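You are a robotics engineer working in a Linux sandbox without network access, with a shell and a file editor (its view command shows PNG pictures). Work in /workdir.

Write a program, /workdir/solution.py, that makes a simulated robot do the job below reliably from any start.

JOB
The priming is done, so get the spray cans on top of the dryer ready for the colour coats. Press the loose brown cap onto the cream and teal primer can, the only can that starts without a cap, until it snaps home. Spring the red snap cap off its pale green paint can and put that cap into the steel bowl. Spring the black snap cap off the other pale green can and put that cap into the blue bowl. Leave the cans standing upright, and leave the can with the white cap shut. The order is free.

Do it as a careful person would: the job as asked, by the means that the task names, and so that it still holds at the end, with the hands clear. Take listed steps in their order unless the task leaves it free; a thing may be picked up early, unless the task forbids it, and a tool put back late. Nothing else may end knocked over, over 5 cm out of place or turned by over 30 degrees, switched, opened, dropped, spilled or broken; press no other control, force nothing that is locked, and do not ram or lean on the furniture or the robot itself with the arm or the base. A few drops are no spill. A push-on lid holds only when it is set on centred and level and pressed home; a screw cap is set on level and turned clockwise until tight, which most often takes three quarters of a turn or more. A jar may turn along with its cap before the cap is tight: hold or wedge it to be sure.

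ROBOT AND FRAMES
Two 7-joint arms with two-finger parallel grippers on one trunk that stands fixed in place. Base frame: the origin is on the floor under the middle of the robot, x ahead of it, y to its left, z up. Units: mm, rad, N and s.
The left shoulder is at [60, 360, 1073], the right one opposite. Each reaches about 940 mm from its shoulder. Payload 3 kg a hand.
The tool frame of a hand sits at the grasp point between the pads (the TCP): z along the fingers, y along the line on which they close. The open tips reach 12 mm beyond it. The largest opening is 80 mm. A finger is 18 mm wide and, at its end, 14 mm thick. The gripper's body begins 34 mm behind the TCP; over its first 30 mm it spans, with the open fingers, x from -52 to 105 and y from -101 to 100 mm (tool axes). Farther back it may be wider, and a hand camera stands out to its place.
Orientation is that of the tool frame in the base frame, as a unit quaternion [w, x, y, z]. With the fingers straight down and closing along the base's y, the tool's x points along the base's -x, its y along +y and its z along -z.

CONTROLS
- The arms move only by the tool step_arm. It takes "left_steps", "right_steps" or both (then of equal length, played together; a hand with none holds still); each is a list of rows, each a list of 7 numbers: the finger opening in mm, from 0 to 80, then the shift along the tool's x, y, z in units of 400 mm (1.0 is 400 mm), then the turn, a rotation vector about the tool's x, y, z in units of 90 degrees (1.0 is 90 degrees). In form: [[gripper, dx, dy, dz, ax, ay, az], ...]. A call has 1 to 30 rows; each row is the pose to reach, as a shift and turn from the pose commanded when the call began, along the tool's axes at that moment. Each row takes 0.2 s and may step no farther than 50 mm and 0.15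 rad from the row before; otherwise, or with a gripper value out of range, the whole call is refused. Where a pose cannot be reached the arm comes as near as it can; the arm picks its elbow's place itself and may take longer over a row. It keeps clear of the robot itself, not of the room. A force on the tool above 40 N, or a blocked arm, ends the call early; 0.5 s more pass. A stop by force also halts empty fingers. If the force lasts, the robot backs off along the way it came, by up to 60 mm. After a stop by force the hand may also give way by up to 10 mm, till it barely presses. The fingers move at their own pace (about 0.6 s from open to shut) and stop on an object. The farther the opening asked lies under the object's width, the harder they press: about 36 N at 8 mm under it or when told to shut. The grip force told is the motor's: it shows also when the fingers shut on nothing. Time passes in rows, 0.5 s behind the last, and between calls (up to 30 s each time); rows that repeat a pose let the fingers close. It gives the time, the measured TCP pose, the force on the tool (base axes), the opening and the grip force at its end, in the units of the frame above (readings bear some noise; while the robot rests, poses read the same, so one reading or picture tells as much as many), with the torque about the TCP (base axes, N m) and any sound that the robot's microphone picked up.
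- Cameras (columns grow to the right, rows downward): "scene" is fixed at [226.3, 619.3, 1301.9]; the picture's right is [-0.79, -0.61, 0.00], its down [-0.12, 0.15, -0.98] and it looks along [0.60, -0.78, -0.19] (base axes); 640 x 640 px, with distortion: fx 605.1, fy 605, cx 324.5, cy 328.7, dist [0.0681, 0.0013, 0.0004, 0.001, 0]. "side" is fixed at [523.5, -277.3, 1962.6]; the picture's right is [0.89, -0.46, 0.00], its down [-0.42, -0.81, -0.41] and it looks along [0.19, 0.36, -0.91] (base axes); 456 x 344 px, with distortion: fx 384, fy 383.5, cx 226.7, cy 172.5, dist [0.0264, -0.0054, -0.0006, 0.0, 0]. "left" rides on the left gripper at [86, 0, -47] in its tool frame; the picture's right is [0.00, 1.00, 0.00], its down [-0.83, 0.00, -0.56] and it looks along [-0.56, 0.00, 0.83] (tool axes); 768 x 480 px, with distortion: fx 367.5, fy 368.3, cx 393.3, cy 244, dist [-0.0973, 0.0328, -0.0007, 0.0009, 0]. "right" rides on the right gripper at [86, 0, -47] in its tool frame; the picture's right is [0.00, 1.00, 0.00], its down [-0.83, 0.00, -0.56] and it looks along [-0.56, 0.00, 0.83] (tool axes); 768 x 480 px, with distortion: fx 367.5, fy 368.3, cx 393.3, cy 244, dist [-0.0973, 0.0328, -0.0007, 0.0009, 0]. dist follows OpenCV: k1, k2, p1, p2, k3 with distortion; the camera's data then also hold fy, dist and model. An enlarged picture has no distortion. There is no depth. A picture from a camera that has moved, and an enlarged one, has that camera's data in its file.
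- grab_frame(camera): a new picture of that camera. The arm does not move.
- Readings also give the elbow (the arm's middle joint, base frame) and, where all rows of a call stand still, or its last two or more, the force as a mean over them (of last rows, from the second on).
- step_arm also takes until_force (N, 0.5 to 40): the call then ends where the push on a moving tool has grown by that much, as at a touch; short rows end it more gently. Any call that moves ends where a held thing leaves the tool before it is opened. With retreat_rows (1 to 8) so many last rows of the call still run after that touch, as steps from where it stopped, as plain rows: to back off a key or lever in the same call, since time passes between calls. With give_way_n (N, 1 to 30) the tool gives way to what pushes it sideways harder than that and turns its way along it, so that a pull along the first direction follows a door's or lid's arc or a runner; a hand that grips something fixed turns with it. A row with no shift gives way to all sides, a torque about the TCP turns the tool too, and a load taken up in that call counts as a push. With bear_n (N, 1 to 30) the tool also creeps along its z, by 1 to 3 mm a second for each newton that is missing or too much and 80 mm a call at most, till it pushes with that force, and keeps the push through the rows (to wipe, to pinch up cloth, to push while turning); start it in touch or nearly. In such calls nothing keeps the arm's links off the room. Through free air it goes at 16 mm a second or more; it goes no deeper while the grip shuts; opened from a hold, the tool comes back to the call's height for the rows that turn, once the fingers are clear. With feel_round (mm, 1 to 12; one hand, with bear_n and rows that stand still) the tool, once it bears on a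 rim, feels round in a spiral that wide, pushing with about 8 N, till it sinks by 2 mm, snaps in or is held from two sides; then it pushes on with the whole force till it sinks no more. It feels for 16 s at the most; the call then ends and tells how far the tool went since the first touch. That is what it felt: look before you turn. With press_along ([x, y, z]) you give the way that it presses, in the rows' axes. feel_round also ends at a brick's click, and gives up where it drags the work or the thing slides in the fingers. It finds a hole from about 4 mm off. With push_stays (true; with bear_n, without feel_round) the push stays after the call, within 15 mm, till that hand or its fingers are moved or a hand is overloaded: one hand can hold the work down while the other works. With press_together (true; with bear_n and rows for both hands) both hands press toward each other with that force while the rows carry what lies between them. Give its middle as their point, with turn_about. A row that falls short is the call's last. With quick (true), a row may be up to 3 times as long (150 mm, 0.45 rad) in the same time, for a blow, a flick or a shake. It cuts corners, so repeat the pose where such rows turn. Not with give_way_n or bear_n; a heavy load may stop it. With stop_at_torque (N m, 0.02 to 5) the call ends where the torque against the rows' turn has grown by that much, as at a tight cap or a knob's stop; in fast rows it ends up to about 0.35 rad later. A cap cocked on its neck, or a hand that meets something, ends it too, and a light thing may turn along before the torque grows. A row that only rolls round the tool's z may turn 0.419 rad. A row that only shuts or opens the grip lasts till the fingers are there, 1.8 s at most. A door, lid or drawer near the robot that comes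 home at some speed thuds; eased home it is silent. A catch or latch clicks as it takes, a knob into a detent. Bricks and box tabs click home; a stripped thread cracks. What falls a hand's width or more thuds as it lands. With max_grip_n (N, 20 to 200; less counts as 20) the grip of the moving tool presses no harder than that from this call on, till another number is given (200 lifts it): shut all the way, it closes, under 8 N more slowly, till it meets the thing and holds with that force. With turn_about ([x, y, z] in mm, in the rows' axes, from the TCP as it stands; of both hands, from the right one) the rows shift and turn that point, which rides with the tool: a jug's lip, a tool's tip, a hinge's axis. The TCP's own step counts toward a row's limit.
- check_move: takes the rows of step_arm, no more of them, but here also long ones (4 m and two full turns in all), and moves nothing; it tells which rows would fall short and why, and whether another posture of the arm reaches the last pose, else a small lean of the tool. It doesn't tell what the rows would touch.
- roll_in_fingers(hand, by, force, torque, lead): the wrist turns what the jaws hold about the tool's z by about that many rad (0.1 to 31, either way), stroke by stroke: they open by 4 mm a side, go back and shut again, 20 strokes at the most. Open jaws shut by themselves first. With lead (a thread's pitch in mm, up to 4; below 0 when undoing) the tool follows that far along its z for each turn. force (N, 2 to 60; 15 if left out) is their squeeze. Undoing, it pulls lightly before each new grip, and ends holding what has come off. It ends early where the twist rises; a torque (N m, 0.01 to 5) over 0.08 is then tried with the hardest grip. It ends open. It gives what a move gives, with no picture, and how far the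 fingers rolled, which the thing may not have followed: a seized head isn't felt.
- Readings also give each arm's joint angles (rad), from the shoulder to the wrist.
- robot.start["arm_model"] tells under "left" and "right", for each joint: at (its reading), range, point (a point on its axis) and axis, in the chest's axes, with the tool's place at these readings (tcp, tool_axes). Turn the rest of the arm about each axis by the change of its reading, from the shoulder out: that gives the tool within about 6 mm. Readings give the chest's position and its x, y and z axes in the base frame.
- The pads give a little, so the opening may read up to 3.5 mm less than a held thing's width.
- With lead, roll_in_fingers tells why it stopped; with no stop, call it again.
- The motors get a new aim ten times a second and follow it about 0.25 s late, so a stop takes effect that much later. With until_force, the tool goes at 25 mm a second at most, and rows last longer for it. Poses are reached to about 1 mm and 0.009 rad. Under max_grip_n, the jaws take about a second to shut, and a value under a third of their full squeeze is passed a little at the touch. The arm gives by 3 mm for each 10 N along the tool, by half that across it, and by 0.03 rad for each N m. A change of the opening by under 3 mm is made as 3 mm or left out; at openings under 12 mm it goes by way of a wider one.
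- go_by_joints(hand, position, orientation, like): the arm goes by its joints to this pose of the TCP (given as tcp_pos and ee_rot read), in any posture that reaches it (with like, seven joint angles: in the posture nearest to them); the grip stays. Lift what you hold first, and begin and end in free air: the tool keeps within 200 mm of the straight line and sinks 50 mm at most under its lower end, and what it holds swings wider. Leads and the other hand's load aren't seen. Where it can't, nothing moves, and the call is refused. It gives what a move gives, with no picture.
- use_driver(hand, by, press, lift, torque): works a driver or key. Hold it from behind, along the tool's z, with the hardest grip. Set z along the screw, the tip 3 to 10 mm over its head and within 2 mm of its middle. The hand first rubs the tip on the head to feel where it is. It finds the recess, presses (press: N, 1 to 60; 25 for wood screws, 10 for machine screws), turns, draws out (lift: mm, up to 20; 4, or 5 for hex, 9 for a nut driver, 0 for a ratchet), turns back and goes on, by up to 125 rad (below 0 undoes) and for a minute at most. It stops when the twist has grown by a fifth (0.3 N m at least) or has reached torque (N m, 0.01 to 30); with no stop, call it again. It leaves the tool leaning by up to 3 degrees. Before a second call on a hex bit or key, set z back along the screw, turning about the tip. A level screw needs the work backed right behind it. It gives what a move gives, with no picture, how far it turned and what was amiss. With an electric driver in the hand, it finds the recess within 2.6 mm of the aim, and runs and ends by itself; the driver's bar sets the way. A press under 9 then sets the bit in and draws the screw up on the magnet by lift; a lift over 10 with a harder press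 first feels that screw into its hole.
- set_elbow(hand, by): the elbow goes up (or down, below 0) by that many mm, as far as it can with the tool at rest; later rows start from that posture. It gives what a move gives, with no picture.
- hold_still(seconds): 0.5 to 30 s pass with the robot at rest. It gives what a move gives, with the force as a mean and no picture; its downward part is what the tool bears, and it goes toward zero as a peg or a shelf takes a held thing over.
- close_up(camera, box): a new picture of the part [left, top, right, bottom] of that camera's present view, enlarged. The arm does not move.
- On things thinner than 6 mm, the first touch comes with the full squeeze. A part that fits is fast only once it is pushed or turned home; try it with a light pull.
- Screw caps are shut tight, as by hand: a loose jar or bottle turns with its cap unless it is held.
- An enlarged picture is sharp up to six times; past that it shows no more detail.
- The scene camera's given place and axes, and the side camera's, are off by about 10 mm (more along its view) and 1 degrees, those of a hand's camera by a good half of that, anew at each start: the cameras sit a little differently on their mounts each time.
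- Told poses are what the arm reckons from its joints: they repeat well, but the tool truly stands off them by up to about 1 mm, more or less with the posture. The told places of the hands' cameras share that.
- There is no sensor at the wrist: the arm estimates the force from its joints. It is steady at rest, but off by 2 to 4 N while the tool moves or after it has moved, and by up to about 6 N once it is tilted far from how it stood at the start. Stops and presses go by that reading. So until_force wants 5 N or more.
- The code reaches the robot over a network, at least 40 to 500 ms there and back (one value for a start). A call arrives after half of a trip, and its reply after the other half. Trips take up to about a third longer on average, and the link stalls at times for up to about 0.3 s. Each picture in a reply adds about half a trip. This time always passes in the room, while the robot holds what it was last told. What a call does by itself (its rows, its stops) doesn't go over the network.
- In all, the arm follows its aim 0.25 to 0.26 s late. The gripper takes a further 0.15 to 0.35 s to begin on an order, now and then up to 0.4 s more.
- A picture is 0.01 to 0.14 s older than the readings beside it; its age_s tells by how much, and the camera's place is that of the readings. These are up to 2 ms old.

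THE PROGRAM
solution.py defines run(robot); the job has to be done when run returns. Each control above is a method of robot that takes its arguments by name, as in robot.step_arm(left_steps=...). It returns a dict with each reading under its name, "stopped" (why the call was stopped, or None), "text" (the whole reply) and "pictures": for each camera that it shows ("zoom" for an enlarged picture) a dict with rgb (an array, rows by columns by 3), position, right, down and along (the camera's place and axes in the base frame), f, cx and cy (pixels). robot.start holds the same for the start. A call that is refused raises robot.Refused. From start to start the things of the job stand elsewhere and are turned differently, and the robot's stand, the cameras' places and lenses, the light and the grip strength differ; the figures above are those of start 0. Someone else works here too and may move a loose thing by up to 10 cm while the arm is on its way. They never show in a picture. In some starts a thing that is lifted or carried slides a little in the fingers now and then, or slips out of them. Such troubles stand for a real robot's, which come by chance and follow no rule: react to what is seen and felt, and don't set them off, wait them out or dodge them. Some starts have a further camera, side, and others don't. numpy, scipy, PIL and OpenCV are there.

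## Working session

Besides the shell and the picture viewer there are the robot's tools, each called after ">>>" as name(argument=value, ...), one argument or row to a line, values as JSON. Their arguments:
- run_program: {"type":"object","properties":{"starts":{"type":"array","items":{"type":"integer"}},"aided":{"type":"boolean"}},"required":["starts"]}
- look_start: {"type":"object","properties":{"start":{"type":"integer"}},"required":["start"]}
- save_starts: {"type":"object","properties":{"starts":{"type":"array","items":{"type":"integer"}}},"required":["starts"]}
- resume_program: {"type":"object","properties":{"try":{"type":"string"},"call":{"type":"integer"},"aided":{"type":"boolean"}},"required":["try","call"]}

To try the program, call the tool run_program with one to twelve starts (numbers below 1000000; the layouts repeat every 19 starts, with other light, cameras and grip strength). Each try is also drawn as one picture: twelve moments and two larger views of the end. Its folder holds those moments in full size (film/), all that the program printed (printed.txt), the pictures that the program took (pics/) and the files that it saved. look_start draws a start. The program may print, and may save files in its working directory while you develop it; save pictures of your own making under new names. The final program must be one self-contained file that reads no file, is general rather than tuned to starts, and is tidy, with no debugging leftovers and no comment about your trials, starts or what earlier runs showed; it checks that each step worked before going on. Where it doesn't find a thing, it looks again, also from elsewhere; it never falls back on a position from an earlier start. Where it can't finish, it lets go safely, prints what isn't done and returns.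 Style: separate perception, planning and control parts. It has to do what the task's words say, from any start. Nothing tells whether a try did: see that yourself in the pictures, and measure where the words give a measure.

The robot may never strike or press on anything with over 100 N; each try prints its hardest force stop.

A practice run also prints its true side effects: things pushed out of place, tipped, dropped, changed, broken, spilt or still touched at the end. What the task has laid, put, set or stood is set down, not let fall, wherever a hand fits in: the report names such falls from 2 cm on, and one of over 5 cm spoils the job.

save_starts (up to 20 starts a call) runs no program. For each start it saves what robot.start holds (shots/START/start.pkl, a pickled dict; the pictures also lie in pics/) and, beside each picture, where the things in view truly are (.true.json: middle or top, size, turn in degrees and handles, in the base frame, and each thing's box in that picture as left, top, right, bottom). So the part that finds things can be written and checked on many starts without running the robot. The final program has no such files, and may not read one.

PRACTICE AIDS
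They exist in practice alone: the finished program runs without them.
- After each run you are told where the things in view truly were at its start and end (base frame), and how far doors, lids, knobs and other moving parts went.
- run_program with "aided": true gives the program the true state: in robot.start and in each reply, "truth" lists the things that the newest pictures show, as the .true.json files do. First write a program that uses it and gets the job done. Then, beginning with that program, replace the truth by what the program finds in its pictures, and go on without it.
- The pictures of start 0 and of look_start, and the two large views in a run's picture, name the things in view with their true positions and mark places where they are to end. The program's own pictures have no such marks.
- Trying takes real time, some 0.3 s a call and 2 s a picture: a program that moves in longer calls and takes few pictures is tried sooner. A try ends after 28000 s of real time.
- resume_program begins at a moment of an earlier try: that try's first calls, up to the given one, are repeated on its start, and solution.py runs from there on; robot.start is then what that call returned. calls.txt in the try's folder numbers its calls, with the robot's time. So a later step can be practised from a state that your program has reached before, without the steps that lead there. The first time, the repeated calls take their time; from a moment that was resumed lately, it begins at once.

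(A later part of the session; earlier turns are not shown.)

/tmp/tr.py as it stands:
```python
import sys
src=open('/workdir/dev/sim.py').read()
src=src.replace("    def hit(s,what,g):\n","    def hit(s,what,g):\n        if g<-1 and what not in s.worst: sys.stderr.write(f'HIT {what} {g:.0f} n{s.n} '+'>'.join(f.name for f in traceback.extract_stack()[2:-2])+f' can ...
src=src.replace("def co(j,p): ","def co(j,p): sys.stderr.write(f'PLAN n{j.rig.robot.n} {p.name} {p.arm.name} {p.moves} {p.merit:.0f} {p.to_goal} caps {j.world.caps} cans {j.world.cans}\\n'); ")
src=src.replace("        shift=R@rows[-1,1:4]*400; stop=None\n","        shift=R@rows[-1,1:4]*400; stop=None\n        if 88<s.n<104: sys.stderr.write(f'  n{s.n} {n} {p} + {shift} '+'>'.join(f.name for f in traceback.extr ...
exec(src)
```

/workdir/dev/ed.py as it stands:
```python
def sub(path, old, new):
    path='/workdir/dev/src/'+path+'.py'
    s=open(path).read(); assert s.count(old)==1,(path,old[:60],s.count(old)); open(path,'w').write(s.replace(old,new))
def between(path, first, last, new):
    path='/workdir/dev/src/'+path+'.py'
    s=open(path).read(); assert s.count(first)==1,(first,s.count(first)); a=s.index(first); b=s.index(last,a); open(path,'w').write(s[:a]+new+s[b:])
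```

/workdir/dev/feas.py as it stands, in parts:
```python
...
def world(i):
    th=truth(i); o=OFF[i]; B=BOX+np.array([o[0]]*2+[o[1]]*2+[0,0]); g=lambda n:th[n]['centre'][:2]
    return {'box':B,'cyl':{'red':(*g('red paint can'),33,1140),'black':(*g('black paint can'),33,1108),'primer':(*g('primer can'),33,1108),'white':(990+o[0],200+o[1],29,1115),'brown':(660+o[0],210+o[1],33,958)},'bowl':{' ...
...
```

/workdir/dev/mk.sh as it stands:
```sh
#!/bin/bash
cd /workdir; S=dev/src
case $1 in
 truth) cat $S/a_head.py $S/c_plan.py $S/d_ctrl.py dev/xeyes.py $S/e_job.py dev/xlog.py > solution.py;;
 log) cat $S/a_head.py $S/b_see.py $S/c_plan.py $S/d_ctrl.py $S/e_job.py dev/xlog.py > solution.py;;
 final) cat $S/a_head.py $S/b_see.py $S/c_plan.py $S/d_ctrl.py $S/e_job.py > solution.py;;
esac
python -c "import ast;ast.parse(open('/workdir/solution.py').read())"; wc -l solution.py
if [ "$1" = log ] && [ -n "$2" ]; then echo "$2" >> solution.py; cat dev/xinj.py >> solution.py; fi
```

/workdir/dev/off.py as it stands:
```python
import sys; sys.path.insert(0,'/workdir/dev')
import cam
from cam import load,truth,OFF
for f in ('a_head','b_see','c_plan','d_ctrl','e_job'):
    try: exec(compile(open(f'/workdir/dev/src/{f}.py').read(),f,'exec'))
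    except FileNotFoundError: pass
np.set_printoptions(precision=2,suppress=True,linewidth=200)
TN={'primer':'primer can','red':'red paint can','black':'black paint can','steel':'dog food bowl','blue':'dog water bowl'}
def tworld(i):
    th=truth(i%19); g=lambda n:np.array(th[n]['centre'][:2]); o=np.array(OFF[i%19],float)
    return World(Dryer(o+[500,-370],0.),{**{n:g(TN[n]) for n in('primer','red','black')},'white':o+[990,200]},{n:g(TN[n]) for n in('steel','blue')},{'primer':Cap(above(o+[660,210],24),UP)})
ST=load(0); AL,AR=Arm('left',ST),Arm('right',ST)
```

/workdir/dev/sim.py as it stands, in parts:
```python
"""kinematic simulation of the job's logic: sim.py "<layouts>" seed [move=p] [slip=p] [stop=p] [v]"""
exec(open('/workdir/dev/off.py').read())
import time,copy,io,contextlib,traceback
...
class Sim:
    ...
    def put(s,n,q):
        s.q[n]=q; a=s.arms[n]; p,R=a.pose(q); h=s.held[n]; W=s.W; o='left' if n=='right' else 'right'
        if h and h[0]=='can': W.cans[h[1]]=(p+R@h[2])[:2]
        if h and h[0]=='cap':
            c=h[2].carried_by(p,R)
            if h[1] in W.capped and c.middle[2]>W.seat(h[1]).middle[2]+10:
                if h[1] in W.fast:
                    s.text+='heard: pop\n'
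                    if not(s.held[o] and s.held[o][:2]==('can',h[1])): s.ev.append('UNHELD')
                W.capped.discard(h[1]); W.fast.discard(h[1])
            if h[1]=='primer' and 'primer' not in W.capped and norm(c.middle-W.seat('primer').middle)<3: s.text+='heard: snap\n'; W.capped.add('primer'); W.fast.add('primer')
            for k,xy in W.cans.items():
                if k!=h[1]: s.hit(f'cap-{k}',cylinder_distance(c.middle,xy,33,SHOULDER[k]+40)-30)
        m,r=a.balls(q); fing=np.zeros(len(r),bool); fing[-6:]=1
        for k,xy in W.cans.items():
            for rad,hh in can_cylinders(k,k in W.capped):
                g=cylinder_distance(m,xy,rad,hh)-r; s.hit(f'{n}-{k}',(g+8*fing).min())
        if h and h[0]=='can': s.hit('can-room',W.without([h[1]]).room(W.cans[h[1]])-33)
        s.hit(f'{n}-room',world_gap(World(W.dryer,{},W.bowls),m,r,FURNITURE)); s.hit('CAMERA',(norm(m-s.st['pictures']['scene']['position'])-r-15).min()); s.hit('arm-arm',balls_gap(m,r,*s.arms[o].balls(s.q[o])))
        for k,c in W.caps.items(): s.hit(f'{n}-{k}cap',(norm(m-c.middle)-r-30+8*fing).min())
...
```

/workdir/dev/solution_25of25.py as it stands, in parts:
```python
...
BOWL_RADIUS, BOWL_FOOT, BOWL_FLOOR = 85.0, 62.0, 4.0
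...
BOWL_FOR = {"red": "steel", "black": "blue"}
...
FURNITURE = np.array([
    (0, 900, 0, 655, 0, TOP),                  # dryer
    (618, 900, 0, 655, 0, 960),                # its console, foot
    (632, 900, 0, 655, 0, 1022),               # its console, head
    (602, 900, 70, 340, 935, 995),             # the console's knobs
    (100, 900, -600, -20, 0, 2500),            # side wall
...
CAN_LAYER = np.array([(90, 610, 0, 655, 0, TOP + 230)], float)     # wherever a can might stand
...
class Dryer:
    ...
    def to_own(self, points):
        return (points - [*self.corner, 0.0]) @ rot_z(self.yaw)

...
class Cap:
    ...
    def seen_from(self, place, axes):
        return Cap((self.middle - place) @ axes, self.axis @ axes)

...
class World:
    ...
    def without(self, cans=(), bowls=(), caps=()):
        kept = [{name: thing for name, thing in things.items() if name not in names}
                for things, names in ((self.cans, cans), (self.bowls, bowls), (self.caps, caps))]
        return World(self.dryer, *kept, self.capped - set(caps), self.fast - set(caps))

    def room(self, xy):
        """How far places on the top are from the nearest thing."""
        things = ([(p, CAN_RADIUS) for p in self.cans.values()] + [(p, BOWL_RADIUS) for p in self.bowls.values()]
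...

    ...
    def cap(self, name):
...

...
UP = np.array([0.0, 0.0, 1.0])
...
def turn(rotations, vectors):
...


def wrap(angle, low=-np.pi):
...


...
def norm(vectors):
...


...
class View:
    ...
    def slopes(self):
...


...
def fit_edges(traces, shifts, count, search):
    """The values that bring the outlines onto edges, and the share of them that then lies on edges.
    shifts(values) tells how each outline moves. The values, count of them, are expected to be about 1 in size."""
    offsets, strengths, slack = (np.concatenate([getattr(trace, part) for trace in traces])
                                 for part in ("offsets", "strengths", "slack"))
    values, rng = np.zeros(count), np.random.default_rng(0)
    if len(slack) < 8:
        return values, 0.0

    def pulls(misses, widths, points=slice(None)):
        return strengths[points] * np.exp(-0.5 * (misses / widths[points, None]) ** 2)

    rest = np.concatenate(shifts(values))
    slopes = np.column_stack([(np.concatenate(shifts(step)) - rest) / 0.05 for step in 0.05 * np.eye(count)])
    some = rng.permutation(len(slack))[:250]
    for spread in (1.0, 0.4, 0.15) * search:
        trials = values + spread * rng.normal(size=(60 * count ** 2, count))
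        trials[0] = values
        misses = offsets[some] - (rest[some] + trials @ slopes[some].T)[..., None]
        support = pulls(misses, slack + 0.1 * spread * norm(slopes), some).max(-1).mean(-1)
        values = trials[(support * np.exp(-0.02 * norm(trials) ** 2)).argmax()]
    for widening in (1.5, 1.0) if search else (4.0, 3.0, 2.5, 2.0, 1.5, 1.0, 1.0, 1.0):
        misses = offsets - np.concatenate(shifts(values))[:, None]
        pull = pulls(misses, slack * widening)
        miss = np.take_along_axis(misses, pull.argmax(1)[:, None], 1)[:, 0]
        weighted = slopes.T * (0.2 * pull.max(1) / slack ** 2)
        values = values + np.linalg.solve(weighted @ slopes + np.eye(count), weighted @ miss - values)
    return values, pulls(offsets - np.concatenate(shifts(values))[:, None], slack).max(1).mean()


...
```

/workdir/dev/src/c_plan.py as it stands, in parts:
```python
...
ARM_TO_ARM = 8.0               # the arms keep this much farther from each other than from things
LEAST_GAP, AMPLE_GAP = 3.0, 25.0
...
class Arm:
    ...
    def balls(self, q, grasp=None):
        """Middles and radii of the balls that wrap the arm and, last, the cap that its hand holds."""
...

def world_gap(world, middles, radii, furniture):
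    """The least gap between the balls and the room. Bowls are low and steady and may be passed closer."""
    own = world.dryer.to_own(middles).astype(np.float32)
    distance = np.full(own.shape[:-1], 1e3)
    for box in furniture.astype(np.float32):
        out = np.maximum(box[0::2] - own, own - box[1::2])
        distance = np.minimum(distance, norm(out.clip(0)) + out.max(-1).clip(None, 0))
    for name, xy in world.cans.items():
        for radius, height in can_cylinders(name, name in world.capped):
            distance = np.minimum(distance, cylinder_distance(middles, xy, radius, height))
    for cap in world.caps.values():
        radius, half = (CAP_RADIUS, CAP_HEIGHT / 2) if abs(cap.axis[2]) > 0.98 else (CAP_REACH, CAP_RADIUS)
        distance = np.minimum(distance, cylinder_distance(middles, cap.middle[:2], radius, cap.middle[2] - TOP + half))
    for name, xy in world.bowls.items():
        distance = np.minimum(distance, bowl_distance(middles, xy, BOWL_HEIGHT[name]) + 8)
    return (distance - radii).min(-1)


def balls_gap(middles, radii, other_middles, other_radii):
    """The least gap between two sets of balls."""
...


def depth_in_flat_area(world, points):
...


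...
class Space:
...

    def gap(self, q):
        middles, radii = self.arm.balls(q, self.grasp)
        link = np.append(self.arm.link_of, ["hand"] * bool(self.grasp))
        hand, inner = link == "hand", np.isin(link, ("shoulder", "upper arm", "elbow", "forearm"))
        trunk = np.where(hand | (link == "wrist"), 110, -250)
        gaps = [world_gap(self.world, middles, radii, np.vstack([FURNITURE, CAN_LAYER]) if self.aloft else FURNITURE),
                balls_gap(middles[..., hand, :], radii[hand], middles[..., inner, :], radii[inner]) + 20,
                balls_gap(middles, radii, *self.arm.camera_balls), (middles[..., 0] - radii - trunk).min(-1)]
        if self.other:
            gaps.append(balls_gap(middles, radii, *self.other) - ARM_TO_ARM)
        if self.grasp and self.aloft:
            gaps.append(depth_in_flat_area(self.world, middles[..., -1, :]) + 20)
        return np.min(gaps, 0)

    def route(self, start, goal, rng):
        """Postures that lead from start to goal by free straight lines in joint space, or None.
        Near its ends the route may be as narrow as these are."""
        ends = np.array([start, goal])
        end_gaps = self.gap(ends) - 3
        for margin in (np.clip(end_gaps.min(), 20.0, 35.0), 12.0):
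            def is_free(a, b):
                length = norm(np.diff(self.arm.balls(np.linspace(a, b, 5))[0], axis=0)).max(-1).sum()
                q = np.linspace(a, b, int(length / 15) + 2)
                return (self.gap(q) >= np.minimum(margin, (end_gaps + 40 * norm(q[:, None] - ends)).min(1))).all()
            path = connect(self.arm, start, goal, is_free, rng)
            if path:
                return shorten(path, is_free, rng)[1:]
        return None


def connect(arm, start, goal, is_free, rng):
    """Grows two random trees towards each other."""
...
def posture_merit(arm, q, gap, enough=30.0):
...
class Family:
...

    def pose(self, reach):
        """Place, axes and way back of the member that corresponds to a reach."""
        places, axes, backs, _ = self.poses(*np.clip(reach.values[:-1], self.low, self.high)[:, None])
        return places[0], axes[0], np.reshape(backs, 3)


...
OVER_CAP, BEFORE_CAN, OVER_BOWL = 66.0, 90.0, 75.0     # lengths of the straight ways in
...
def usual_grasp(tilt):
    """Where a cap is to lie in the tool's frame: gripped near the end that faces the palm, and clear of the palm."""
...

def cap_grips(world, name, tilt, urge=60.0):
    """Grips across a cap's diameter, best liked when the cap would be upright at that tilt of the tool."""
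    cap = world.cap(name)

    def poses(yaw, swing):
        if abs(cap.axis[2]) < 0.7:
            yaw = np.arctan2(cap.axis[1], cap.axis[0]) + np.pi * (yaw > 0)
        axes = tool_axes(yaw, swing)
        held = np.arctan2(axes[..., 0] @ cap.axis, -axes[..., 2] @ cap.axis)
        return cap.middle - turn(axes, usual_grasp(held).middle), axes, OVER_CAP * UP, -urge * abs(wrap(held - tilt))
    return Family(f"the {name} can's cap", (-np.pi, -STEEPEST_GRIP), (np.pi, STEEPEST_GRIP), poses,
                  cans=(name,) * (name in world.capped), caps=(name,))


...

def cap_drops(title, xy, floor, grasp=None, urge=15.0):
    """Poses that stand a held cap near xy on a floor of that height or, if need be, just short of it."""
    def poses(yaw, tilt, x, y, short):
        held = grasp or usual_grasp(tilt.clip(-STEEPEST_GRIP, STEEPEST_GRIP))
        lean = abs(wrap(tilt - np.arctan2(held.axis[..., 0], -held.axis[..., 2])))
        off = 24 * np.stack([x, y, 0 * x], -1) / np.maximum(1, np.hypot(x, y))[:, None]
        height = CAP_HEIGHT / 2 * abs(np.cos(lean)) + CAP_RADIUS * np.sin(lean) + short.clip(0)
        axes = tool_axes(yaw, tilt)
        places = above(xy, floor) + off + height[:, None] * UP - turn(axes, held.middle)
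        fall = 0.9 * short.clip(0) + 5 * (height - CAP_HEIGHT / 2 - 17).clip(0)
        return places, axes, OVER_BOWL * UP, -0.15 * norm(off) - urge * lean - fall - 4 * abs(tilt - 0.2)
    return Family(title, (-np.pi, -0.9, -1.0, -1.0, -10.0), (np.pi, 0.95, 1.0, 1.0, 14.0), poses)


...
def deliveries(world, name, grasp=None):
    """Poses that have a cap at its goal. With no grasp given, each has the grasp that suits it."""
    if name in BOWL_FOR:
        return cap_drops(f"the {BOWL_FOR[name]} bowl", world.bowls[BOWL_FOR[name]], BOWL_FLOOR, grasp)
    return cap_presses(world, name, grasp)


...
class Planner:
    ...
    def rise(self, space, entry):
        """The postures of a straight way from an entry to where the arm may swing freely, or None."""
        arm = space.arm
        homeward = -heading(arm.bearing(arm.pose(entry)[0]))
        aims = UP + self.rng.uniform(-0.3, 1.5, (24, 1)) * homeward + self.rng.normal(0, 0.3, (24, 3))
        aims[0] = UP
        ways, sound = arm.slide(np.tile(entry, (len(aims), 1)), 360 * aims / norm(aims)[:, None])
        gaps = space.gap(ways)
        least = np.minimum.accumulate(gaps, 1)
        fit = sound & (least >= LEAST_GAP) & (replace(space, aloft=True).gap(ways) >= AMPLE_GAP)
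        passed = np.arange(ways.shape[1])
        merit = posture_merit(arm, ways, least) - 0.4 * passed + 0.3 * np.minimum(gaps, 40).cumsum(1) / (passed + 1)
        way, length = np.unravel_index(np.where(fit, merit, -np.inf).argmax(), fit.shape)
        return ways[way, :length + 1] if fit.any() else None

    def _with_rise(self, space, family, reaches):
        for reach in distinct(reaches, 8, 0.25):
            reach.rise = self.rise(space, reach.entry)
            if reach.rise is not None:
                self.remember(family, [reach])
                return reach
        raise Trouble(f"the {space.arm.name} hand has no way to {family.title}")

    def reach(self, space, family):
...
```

```bash
cd /workdir && cat > /tmp/e3.py <<'E'
import sys; sys.path.insert(0,'/workdir/dev')
from ed import *
sub('c_plan','''def world_gap(world, middles, radii, furniture):
    """The least gap between the balls and the room. Bowls are low and steady and may be passed closer."""
    own = world.dryer.to_own(middles).astype(np.float32)
    distance = np.full(own.shape[:-1], 1e3)
    for box in furniture.astype(np.float32):
        out = np.maximum(box[0::2] - own, own - box[1::2])
        distance = np.minimum(distance, norm(out.clip(0)) + out.max(-1).clip(None, 0))
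    for name, xy in world.cans.items():
''','''def boxes_distance(points, dryer, boxes):
    own = dryer.to_own(points).astype(np.float32)
    distance = np.full(own.shape[:-1], 1e3)
    for box in boxes.astype(np.float32):
        out = np.maximum(box[0::2] - own, own - box[1::2])
        distance = np.minimum(distance, norm(out.clip(0)) + out.max(-1).clip(None, 0))
    return distance


def world_gap(world, middles, radii):
    """The least gap between the balls and the room. Bowls are low and steady and may be passed closer."""
    distance = boxes_distance(middles, world.dryer, FURNITURE)
    for name, xy in world.cans.items():
''')
s=open('/workdir/dev/src/c_plan.py').read()
a=s.index("    def gap(self, q):\n"); b=s.index("            path = connect(self.arm, start, goal, is_free, rng)")
s=s[:a]+'''    def gaps(self, q):
        """The gap to each kind of bound, along a last axis. The last of them is a carried cap's to the top's edge."""
        middles, radii = self.arm.balls(q, self.grasp)
        link = np.append(self.arm.link_of, ["hand"] * bool(self.grasp))
        hand, inner = link == "hand", np.isin(link, ("shoulder", "upper arm", "elbow", "forearm"))
        trunk, unbounded = np.where(hand | (link == "wrist"), 110, -250), np.full(q.shape[:-1], 1e3)
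        return np.stack([
            world_gap(self.world, middles, radii),
            balls_gap(middles, radii, *self.arm.camera_balls),
            balls_gap(middles[..., hand, :], radii[hand], middles[..., inner, :], radii[inner]) + 20,
            (middles[..., 0] - radii - trunk).min(-1),
            balls_gap(middles, radii, *self.other) - ARM_TO_ARM if self.other else unbounded,
            (boxes_distance(middles, self.world.dryer, CAN_LAYER) - radii).min(-1) if self.aloft else unbounded,
            depth_in_flat_area(self.world, middles[..., -1, :]) + 20 if self.grasp and self.aloft else unbounded], -1)

    def gap(self, q):
        return self.gaps(q).min(-1)

    def route(self, start, goal, rng):
        """Postures that lead from start to goal by free straight lines in joint space, or None.
        Near its ends the route may come as close to a bound as these do."""
        ends = np.array([start, goal])
        end_gaps = self.gaps(ends) - 3
        for margin in (np.clip(end_gaps.min(), 20.0, 35.0), 12.0):
            def is_free(a, b):
                length = norm(np.diff(self.arm.balls(np.linspace(a, b, 5))[0], axis=0)).max(-1).sum()
                q = np.linspace(a, b, int(length / 15) + 2)
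                near_ends = (end_gaps + 40 * norm(q[:, None] - ends)[..., None]).min(1)
                return (self.gaps(q) >= np.minimum(margin, near_ends)).all()
'''+s[b:]
open('/workdir/dev/src/c_plan.py','w').write(s)
sub('c_plan','''        fit = sound & (least >= LEAST_GAP) & (replace(space, aloft=True).gap(ways) >= AMPLE_GAP)
        passed = np.arange(ways.shape[1])
        merit = posture_merit(arm, ways, least) - 0.4 * passed + 0.3 * np.minimum(gaps, 40).cumsum(1) / (passed + 1)
''','''        ample = replace(space, aloft=True).gaps(ways) >= AMPLE_GAP
        fit, over_top = sound & (least >= LEAST_GAP) & ample[..., :-1].all(-1), ample[..., -1]
        passed = np.arange(ways.shape[1])
        merit = (posture_merit(arm, ways, least) - 0.4 * passed + 0.3 * np.minimum(gaps, 40).cumsum(1) / (passed + 1)
                 + 40 * over_top)
''')
E
python /tmp/e3.py && sed -i 's/W.bowls),m,r,FURNITURE))/W.bowls),m,r))/' dev/sim.py && grep -n "world_gap(" dev/src/*.py dev/sim.py dev/xlog.py | cut -c1-120; awk 'length>120 {print FILENAME": "FNR}' dev/src/*.py; export OMP_NUM_THREADS=1
cat > /tmp/simall.sh <<'E'
cd /workdir; export OMP_NUM_THREADS=1
(python dev/sim.py "[5,0,1,2,3,4,6,7,8,9]" 1 cam=0; python dev/sim.py "range(0,19,2)" 5 cam=2 slip=0.08 jitter=25) > /tmp/s1.txt 2>&1 &
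(python dev/sim.py "range(10,19)" 1 cam=0; python dev/sim.py "range(1,19,2)" 5 cam=2 slip=0.08 jitter=25; python dev/sim.py "range(0,19,3)" 6 cam=4 move=0.05 stop=0.02 ) > /tmp/s2.txt 2>&1 &
wait
E
bash /tmp/simall.sh; cat /tmp/s1.txt; echo; cat /tmp/s2.txt
```

```text
dev/src/c_plan.py:157:def world_gap(world, middles, radii):
dev/src/c_plan.py:200:            world_gap(self.world, middles, radii),
dev/sim.py:47:        s.hit(f'{n}-room',world_gap(World(W.dryer,{},W.bowls),m,r)); s.hit('CAMERA',(norm(m-s.st['pictures
Still running in the background as job /tmp/bash_jobs.1000/247e025134f7 (pid 8780).
```

```bash
for i in $(seq 55); do [ -f /tmp/bash_jobs.1000/247e025134f7/rc ] && break; sleep 10; done; cut -c1-230 /tmp/s1.txt; echo; cut -c1-230 /tmp/s2.txt
```

```text
5 ok 78s n173 bR4+rA bL11+r rR11 pL30  
0 ok 31s n164 bL9 rR5+r pL27  
1 ok 109s n140 bL9 rL-14 pL26  
2 ok 28s n150 bR23 rR15+r pL30  
3 ok 31s n163 rR10+r bL7 pL29  
4 ok 31s n162 rR25 bL6+b pL29  
6 ok 128s n137 rR22 bL-23+r pL29  
7 ok 41s n168 rR15 bL-2+r pL25  
8 ok 30s n160 rR21 bR-9+b pL29  
9 ok 23s n131 rR14 bL11 pL29  
0 ok 46s n215 rR11+r slip red lying@63 bR11 rR4+r pL27  
2 ok 45s n204 bR23 slip black up@56 bR23 rR16+r pL27  
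4 ok 29s n157 rR24 bL8+b pL29  
6 ok 33s n154 rR22 slip red up@45 rR23 bR-3+r pL29  
8 ok 142s n267 rR23 slip red down@55 rR-16+rA rR11A bL-16+b pL29 rR23  
10 ok 102s n271 rR25 bL14 pL28 slip primer down@140 pL1+pA pR13A pR21  
12 ok 66s n162 rR16 slip red down@34 bR11 rL-7A rR16 pL14 {'cap-black': (-23, 99)} 
14 ok 30s n150 rR24 bL23 pL29 slip primer lying@99 pR17A pL29  
16 ok 73s n199 rR17 slip red down@33 bR-8+r rR-9A rR11 pL25  
18 ok 29s n164 rR16 bL0+p pL29  

10 ok 25s n135 rR25 bR7 pL28  
11 ok 35s n202 rR9+r bR3+b pL29  
12 ok 36s n157 rR13 bR13 pL19+b  
13 ok 62s n143 rL22 bR-23 pL29  
14 ok 21s n117 rR24 bL23 pL28  
15 ok 20s n120 rR22 bR18 pL27  
16 ok 54s n210 rR16 bR-13+r+b pL18+b  
17 ok 27s n138 rR24 bR15 pL29  
18 ok 24s n142 bL5+p rR10 pL30  
1 FAILED 108s n122 bL13 rL-4 pL29 slip primer lying@116  Not done: the brown cap is not snapped onto the primer can.
3 ok 100s n237 rR6+r slip red down@70 bL5+p rR-21+r pL29  
5 ok 147s n173 rR-1 slip red up@37 rR0 bR2+p pL29  
7 ok 34s n194 rR17 bL-1+r+b pL28  
9 ok 25s n147 rR23 bL7+b pL29  
11 ok 35s n205 rR8+r bR5+b pL29  
13 ok 45s n204 rL23 slip red lying@47 rR11 bR1+r pL29  
15 ok 31s n157 rR17+r slip red up@64 rR17 bL17 pL27  
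17 ok 63s n172 rR25 bR14 slip black down@87 bR1A bR10 pL29  
0 ok 31s n163 bL12 rR6+r moved pcap@120 pL27  
3 ok 67s n229 rR10+r stop@66 rR10+r moved black@113 bL-1+b pL29  
6 FAILED 126s n194 rR16+r bR-19+r stop@106 moved red@107 bR-20+r pL27  
9 ok 23s n122 rR17 moved red@58 bL13 pL29  
12 FAILED 45s n202 rR11 bR14 stop@96 pL18+b stop@126 pL28 moved black@180  
15 ok 21s n145 rR22 moved primer@60 bR18 pL26 stop@106 pL26  
18 ok 34s n151 rR15 stop@58 bL4+p stop@66 bL4+p moved pcap@75 pL29  
```

```bash
cd /workdir && export OMP_NUM_THREADS=1; sed -i 's/if 88<s.n<104/if 94<s.n<101/' /tmp/tr.py; cat >> /tmp/tr.py <<'E'
print('END',S.W.caps,S.W.cans,S.W.bowls,S.W.dryer)
E
(timeout 500 python /tmp/tr.py "[12]" 5 cam=2 slip=0.08 jitter=25 2>&1 | sed 's/array//g' | grep -v "^PLAN n[0-9] \|^PLAN n1[0-9] "| cut -c1-400 > /tmp/t1.txt &) ; timeout 500 python /tmp/tr.py "[1]" 5 cam=2 slip=0.08 jitter=25 2>&1 | sed 's/array//g' | tail -2 | cut -c1-500; sleep 3; grep -E "^(HIT|  n|PLAN n[6-9])" /tmp/t1.txt
```

```text
1 FAILED 107s n122 bL13 rL-4 pL29 slip primer lying@116  Not done: the brown cap is not snapped onto the primer can.
END {'black': Cap(middle=([864.91,  30.17, 938.  ]), axis=([0., 0., 1.])), 'red': Cap(middle=([ 706.  , -203.33,  938.  ]), axis=([0., 0., 1.])), 'primer': Cap(middle=([647.73, 192.23, 942.5 ]), axis=([0.91, 0.41, 0.  ]))} {'primer': ([477.27, 101.13]), 'red': ([ 492.58, -208.04]), 'black': ([527.37, -73.52]), 'white': ([840., 200.])} {'steel': ([ 707.  , -213.37]), 'blue': ([877.51,  27.54])} Dryer(corner=([ 350., -370.]), yaw=0.0)
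PLAN n90 red left {} -7 False caps {'primer': Cap(middle=([609.58, 210.25, 934.  ]), axis=([0., 0., 1.])), 'red': Cap(middle=([707.76,  84.48, 934.  ]), axis=([-0., -0., -1.])), 'black': Cap(middle=([844.71, -39.68, 938.  ]), axis=([0., 0., 1.]))} cans {'primer': ([829.01, 164.52]), 'red': ([635.99, -32.31]), 'black': ([618.39, 100.98]), 'white': ([940.05, 200.26])}
  n95 left [ 707.45   84.57 1012.  ] + [ 0.09 -0.81  0.  ] carry_out>grip_cap>approach>move_to
  n96 left [ 707.54   83.76 1012.  ] + [  0.  -0. -66.] carry_out>grip_cap>enter
  n97 left [707.54  83.76 946.  ] + [0. 0. 0.] carry_out>grip_cap>grip
  n98 left [707.54  83.76 946.  ] + [ 0. -0. 66.] carry_out>take>withdraw>back_off>move_to
  n99 left [ 707.54   83.77 1012.  ] + [-86.07   7.58 167.53] carry_out>take>withdraw>move_to
HIT cap-black -5 n99 run>work>co>carry_out>take>withdraw>move_to>feel>call>step_arm cans {'primer': ([829.27, 165.02]), 'red': ([635.81, -32.08]), 'black': ([619.23, 100.49]), 'white': ([940., 200.])} held {'left': ('cap', 'red', Cap(middle=([ 4.17, -0.55, 11.26]), axis=([0.37, 0.  , 0.93]))), 'right': None} tool [ 676.24   86.52 1072.92]
```

```bash
cd /workdir && cat > /tmp/e4.py <<'E'
import sys; sys.path.insert(0,'/workdir/dev')
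from ed import *
sub('c_plan','''    def pose(self, reach):
        """Place, axes and way back of the member that corresponds to a reach."""
''','''    def leaving(self, space, reach):
        """The room on the way out, when the hand has the loose cap that it came for."""
        for name in set(self.caps) & set(space.world.caps):
            grasp = space.world.caps[name].seen_from(*space.arm.pose(reach.posture))
            space = replace(space, world=space.world.without(caps=[name]), grasp=grasp)
        return space

    def pose(self, reach):
        """Place, axes and way back of the member that corresponds to a reach."""
''')
sub('c_plan','''            reach.rise = self.rise(space, reach.entry)
''','''            reach.rise = self.rise(family.leaving(space, reach), reach.entry)
''')
sub('b_see','''        trials = values + spread * rng.normal(size=(60 * count ** 2, count))
        trials[0] = values
        misses = offsets[some] - (rest[some] + trials @ slopes[some].T)[..., None]
''','''        guesses = values + spread * rng.normal(size=(60 * count ** 2, count))
        guesses[0] = values
        misses = offsets[some] - (rest[some] + guesses @ slopes[some].T)[..., None]
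''')
sub('b_see','''        values = trials[(support * np.exp(-0.02 * norm(trials) ** 2)).argmax()]''','''        values = guesses[(support * np.exp(-0.02 * norm(guesses) ** 2)).argmax()]''')
E
python /tmp/e4.py && awk 'length>120 {print FILENAME": "FNR}' dev/src/*.py
cat > /tmp/simall.sh <<'E'
cd /workdir; export OMP_NUM_THREADS=1
(python dev/sim.py "[12]" 5 cam=2 slip=0.08 jitter=25; python dev/sim.py "range(0,19)" 7 cam=1 slip=0.1 jitter=25) > /tmp/s1.txt 2>&1 &
(python dev/sim.py "range(0,19)" 8 cam=5;  python dev/sim.py "range(0,19,2)" 9 cam=6 slip=0.1 ) > /tmp/s2.txt 2>&1 &
wait
E
bash /tmp/simall.sh
```

```text
Still running in the background as job /tmp/bash_jobs.1000/f1279fd15188 (pid 9176).
```

```bash
for i in $(seq 56); do [ -f /tmp/bash_jobs.1000/f1279fd15188/rc ] && break; sleep 10; done; cut -c1-200 /tmp/s1.txt; echo; cut -c1-200 /tmp/s2.txt
```

```text
12 ok 90s n157 rR16 slip red down@34 bR9 rL-8A rR-23+r pL13  the left hand has no way to the red can's cap.
0 ok 105s n273 bL9+b slip black lying@51 rR6+r bR-16+rA bL7 pL27  
1 ok 103s n144 bL13 rL-3 slip red up@96 rR25 pL30  
2 ok 27s n157 bR23 rR19 slip red up@102 rR23 pL21  
3 ok 30s n161 rR10+r bL6 pL28  
4 ok 131s n254 rR25 slip red lying@40 bL9+b rL1+r+bA rR25 pL29  
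5 ok 108s n168 bR5+rA slip black lying@63 rR5 bR-2 pL29  
6 ok 66s n175 rR21 bL-11+b+p pL25  
7 ok 46s n181 rR15 slip red lying@45 rR6 bL6+b pL24  
8 ok 91s n164 rR19 slip red down@46 bR5 rR5A rR12 pL29  
9 ok 29s n130 rR12 bL10 pL29  
10 ok 30s n131 rR25 bL16 pL30  
11 ok 87s n254 rR10+r slip red up@54 rR20 rR20 bR4+b pL29 rR19  the right hand has no way to the red can's cap. | the red can's way is no longer free.
12 ok 55s n201 rR16 slip red lying@43 bR14+r rR12 pL15A pL28  
13 FAILED 311s n424 rL23 slip red down@59 rR8A rR11A bR-18 pL29 rR11A rR11A rR7A rR7A rR7A rR5A rR6A rR8A rR6A  Not done: the red cap is not in the steel bowl.
14 ok 33s n149 rR24 slip red lying@52 bL23 rR19 pL29  
15 ok 44s n180 bR18 rR17+r slip red lying@101 rR12+r pL27  
16 ok 50s n169 rR17 slip red lying@44 rR10 bR-9+r pL28  
17 ok 43s n176 rR18+r bR14 slip black lying@125 bR5 pL28  
18 ok 109s n201 rR17 slip red down@54 bL4+p rR2A rR19 pL30  

0 ok 30s n162 bL11 rR5+r pL27  
1 ok 102s n144 bL9 rL-13 pL22  
2 ok 30s n155 bR23 rR16+r pL30  
3 ok 34s n165 rR10+r bL7 pL29  
4 ok 32s n155 rR25 bL6+b pL29  
5 ok 86s n178 bR5+rA bL11+r rR11 pL30  
6 ok 97s n138 rR21 bR-19+r pL28  
7 ok 35s n186 rR14 bL-0+r pL19 pL28  the left hand has no way to the primer can's top.
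8 ok 32s n161 rR23 bR-9+b pL29  
9 ok 24s n121 rR18 bL13 pL28  
10 ok 27s n135 rR25 bR7 pL28  
11 ok 36s n209 rR9+r bR3+b pL28  
12 ok 25s n124 rR10 bR13 pL15  
13 ok 71s n205 rL23 bL-9A bR-2+r pL29  
14 ok 21s n114 rR24 bL23 pL28  
15 ok 25s n122 rR22 bR17 pL27  
16 ok 54s n176 rR16 bR-14+r+b pL17  
17 ok 30s n137 rR24 bR15 pL29  
18 ok 33s n142 rR10 bL4+p pL30  
0 ok 206s n196 bL12 slip black down@34 rR6+r bR-11A bL-4 pL27  
2 ok 117s n240 bR23 slip black down@73 rR15+r bR8A bR18 pL30  
4 ok 241s n170 rR25 slip red lying@34 rL6+rA rR24 bL-8 pL29  
6 ok 196s n211 rR19 slip red lying@35 rL2+rA rR20 bL-18+b pL23  
8 ok 82s n235 rR23 slip red lying@50 rR1+rA rR22 bR-9+b pL29  
10 ok 47s n181 rR25 bR5 slip black up@108 bR6 pL28  
12 ok 96s n211 bR13 slip black lying@50 rR11 bR0+r pL15+b  
14 ok 75s n171 rR25 slip red down@43 bL23 rL9A rR15 pL28  
16 ok 101s n145 rR17 slip red lying@49 rR17 bR-19 pL28  
18 ok 102s n200 rR14 bL5+p slip black lying@114 bR-25+bA bL1 pL30  
```

```bash
cd /workdir && cat > /tmp/e5.py <<'E'
import sys; sys.path.insert(0,'/workdir/dev')
from ed import *
sub('c_plan','''def cap_grips(world, name, tilt, urge=60.0):
''','''def cap_lean(angle, either_way):
    """How far a cap that is turned by this angle leans; for a bowl it may be either way up."""
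    lean = abs(wrap(angle))
    return np.minimum(lean, np.pi - lean) if either_way else lean


def cap_grips(world, name, tilt, urge=60.0):
''')
sub('c_plan','''        return cap.middle - turn(axes, usual_grasp(held).middle), axes, OVER_CAP * UP, -urge * abs(wrap(held - tilt))
''','''        places = cap.middle - turn(axes, usual_grasp(held).middle)
        return places, axes, OVER_CAP * UP, -urge * cap_lean(held - tilt, either_way=name in BOWL_FOR)
''')
sub('c_plan','''def cap_drops(title, xy, floor, grasp=None, urge=15.0):''','''def cap_drops(title, xy, floor, grasp=None, urge=15.0, either_way=False):''')
sub('c_plan','''        lean = abs(wrap(tilt - np.arctan2(held.axis[..., 0], -held.axis[..., 2])))
''','''        lean = cap_lean(tilt - np.arctan2(held.axis[..., 0], -held.axis[..., 2]), either_way)
''')
sub('c_plan','''world.bowls[BOWL_FOR[name]], BOWL_FLOOR, grasp)''','''world.bowls[BOWL_FOR[name]], BOWL_FLOOR, grasp, either_way=True)''')
E
python /tmp/e5.py && awk 'length>120 {print FILENAME": "FNR}' dev/src/*.py; export OMP_NUM_THREADS=1
(timeout 560 python dev/sim.py "[13,8,18,5,0]" 7 cam=1 slip=0.1 jitter=25 > /tmp/s1.txt 2>&1 &); timeout 560 python dev/sim.py "[0,2,14,4,18]" 9 cam=6 slip=0.1 > /tmp/s2.txt 2>&1; cut -c1-200 /tmp/s1.txt /tmp/s2.txt; dev/mk.sh final
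```

```text
13 ok 94s n196 rL23 slip red down@59 rR25 bL-9+p pL29  
8 ok 37s n142 rR19 slip red down@46 rR18 bR4 pL29  
18 ok 36s n140 rR17 slip red down@54 rR24 bL5 pL30  
5 ok 77s n170 bR5+rA slip black lying@63 rR5 bR9 pL29  
0 ok 100s n268 bL9+b slip black lying@51 rR6+r bR-16+rA bL8 pL27  
0 ok 62s n207 bL12 slip black down@34 bR7+b rR6+r pL27  
2 ok 74s n225 bR23 slip black down@73 bR23 rR15+r pL30  
14 ok 30s n132 rR25 slip red down@43 rR25 bL23 pL28  
4 ok 130s n189 rR25 slip red lying@34 rR14+r bL6+b pL29  
18 ok 78s n176 rR14 bL5+p slip black lying@114 bL-34+b pL30  
1991 solution.py
```

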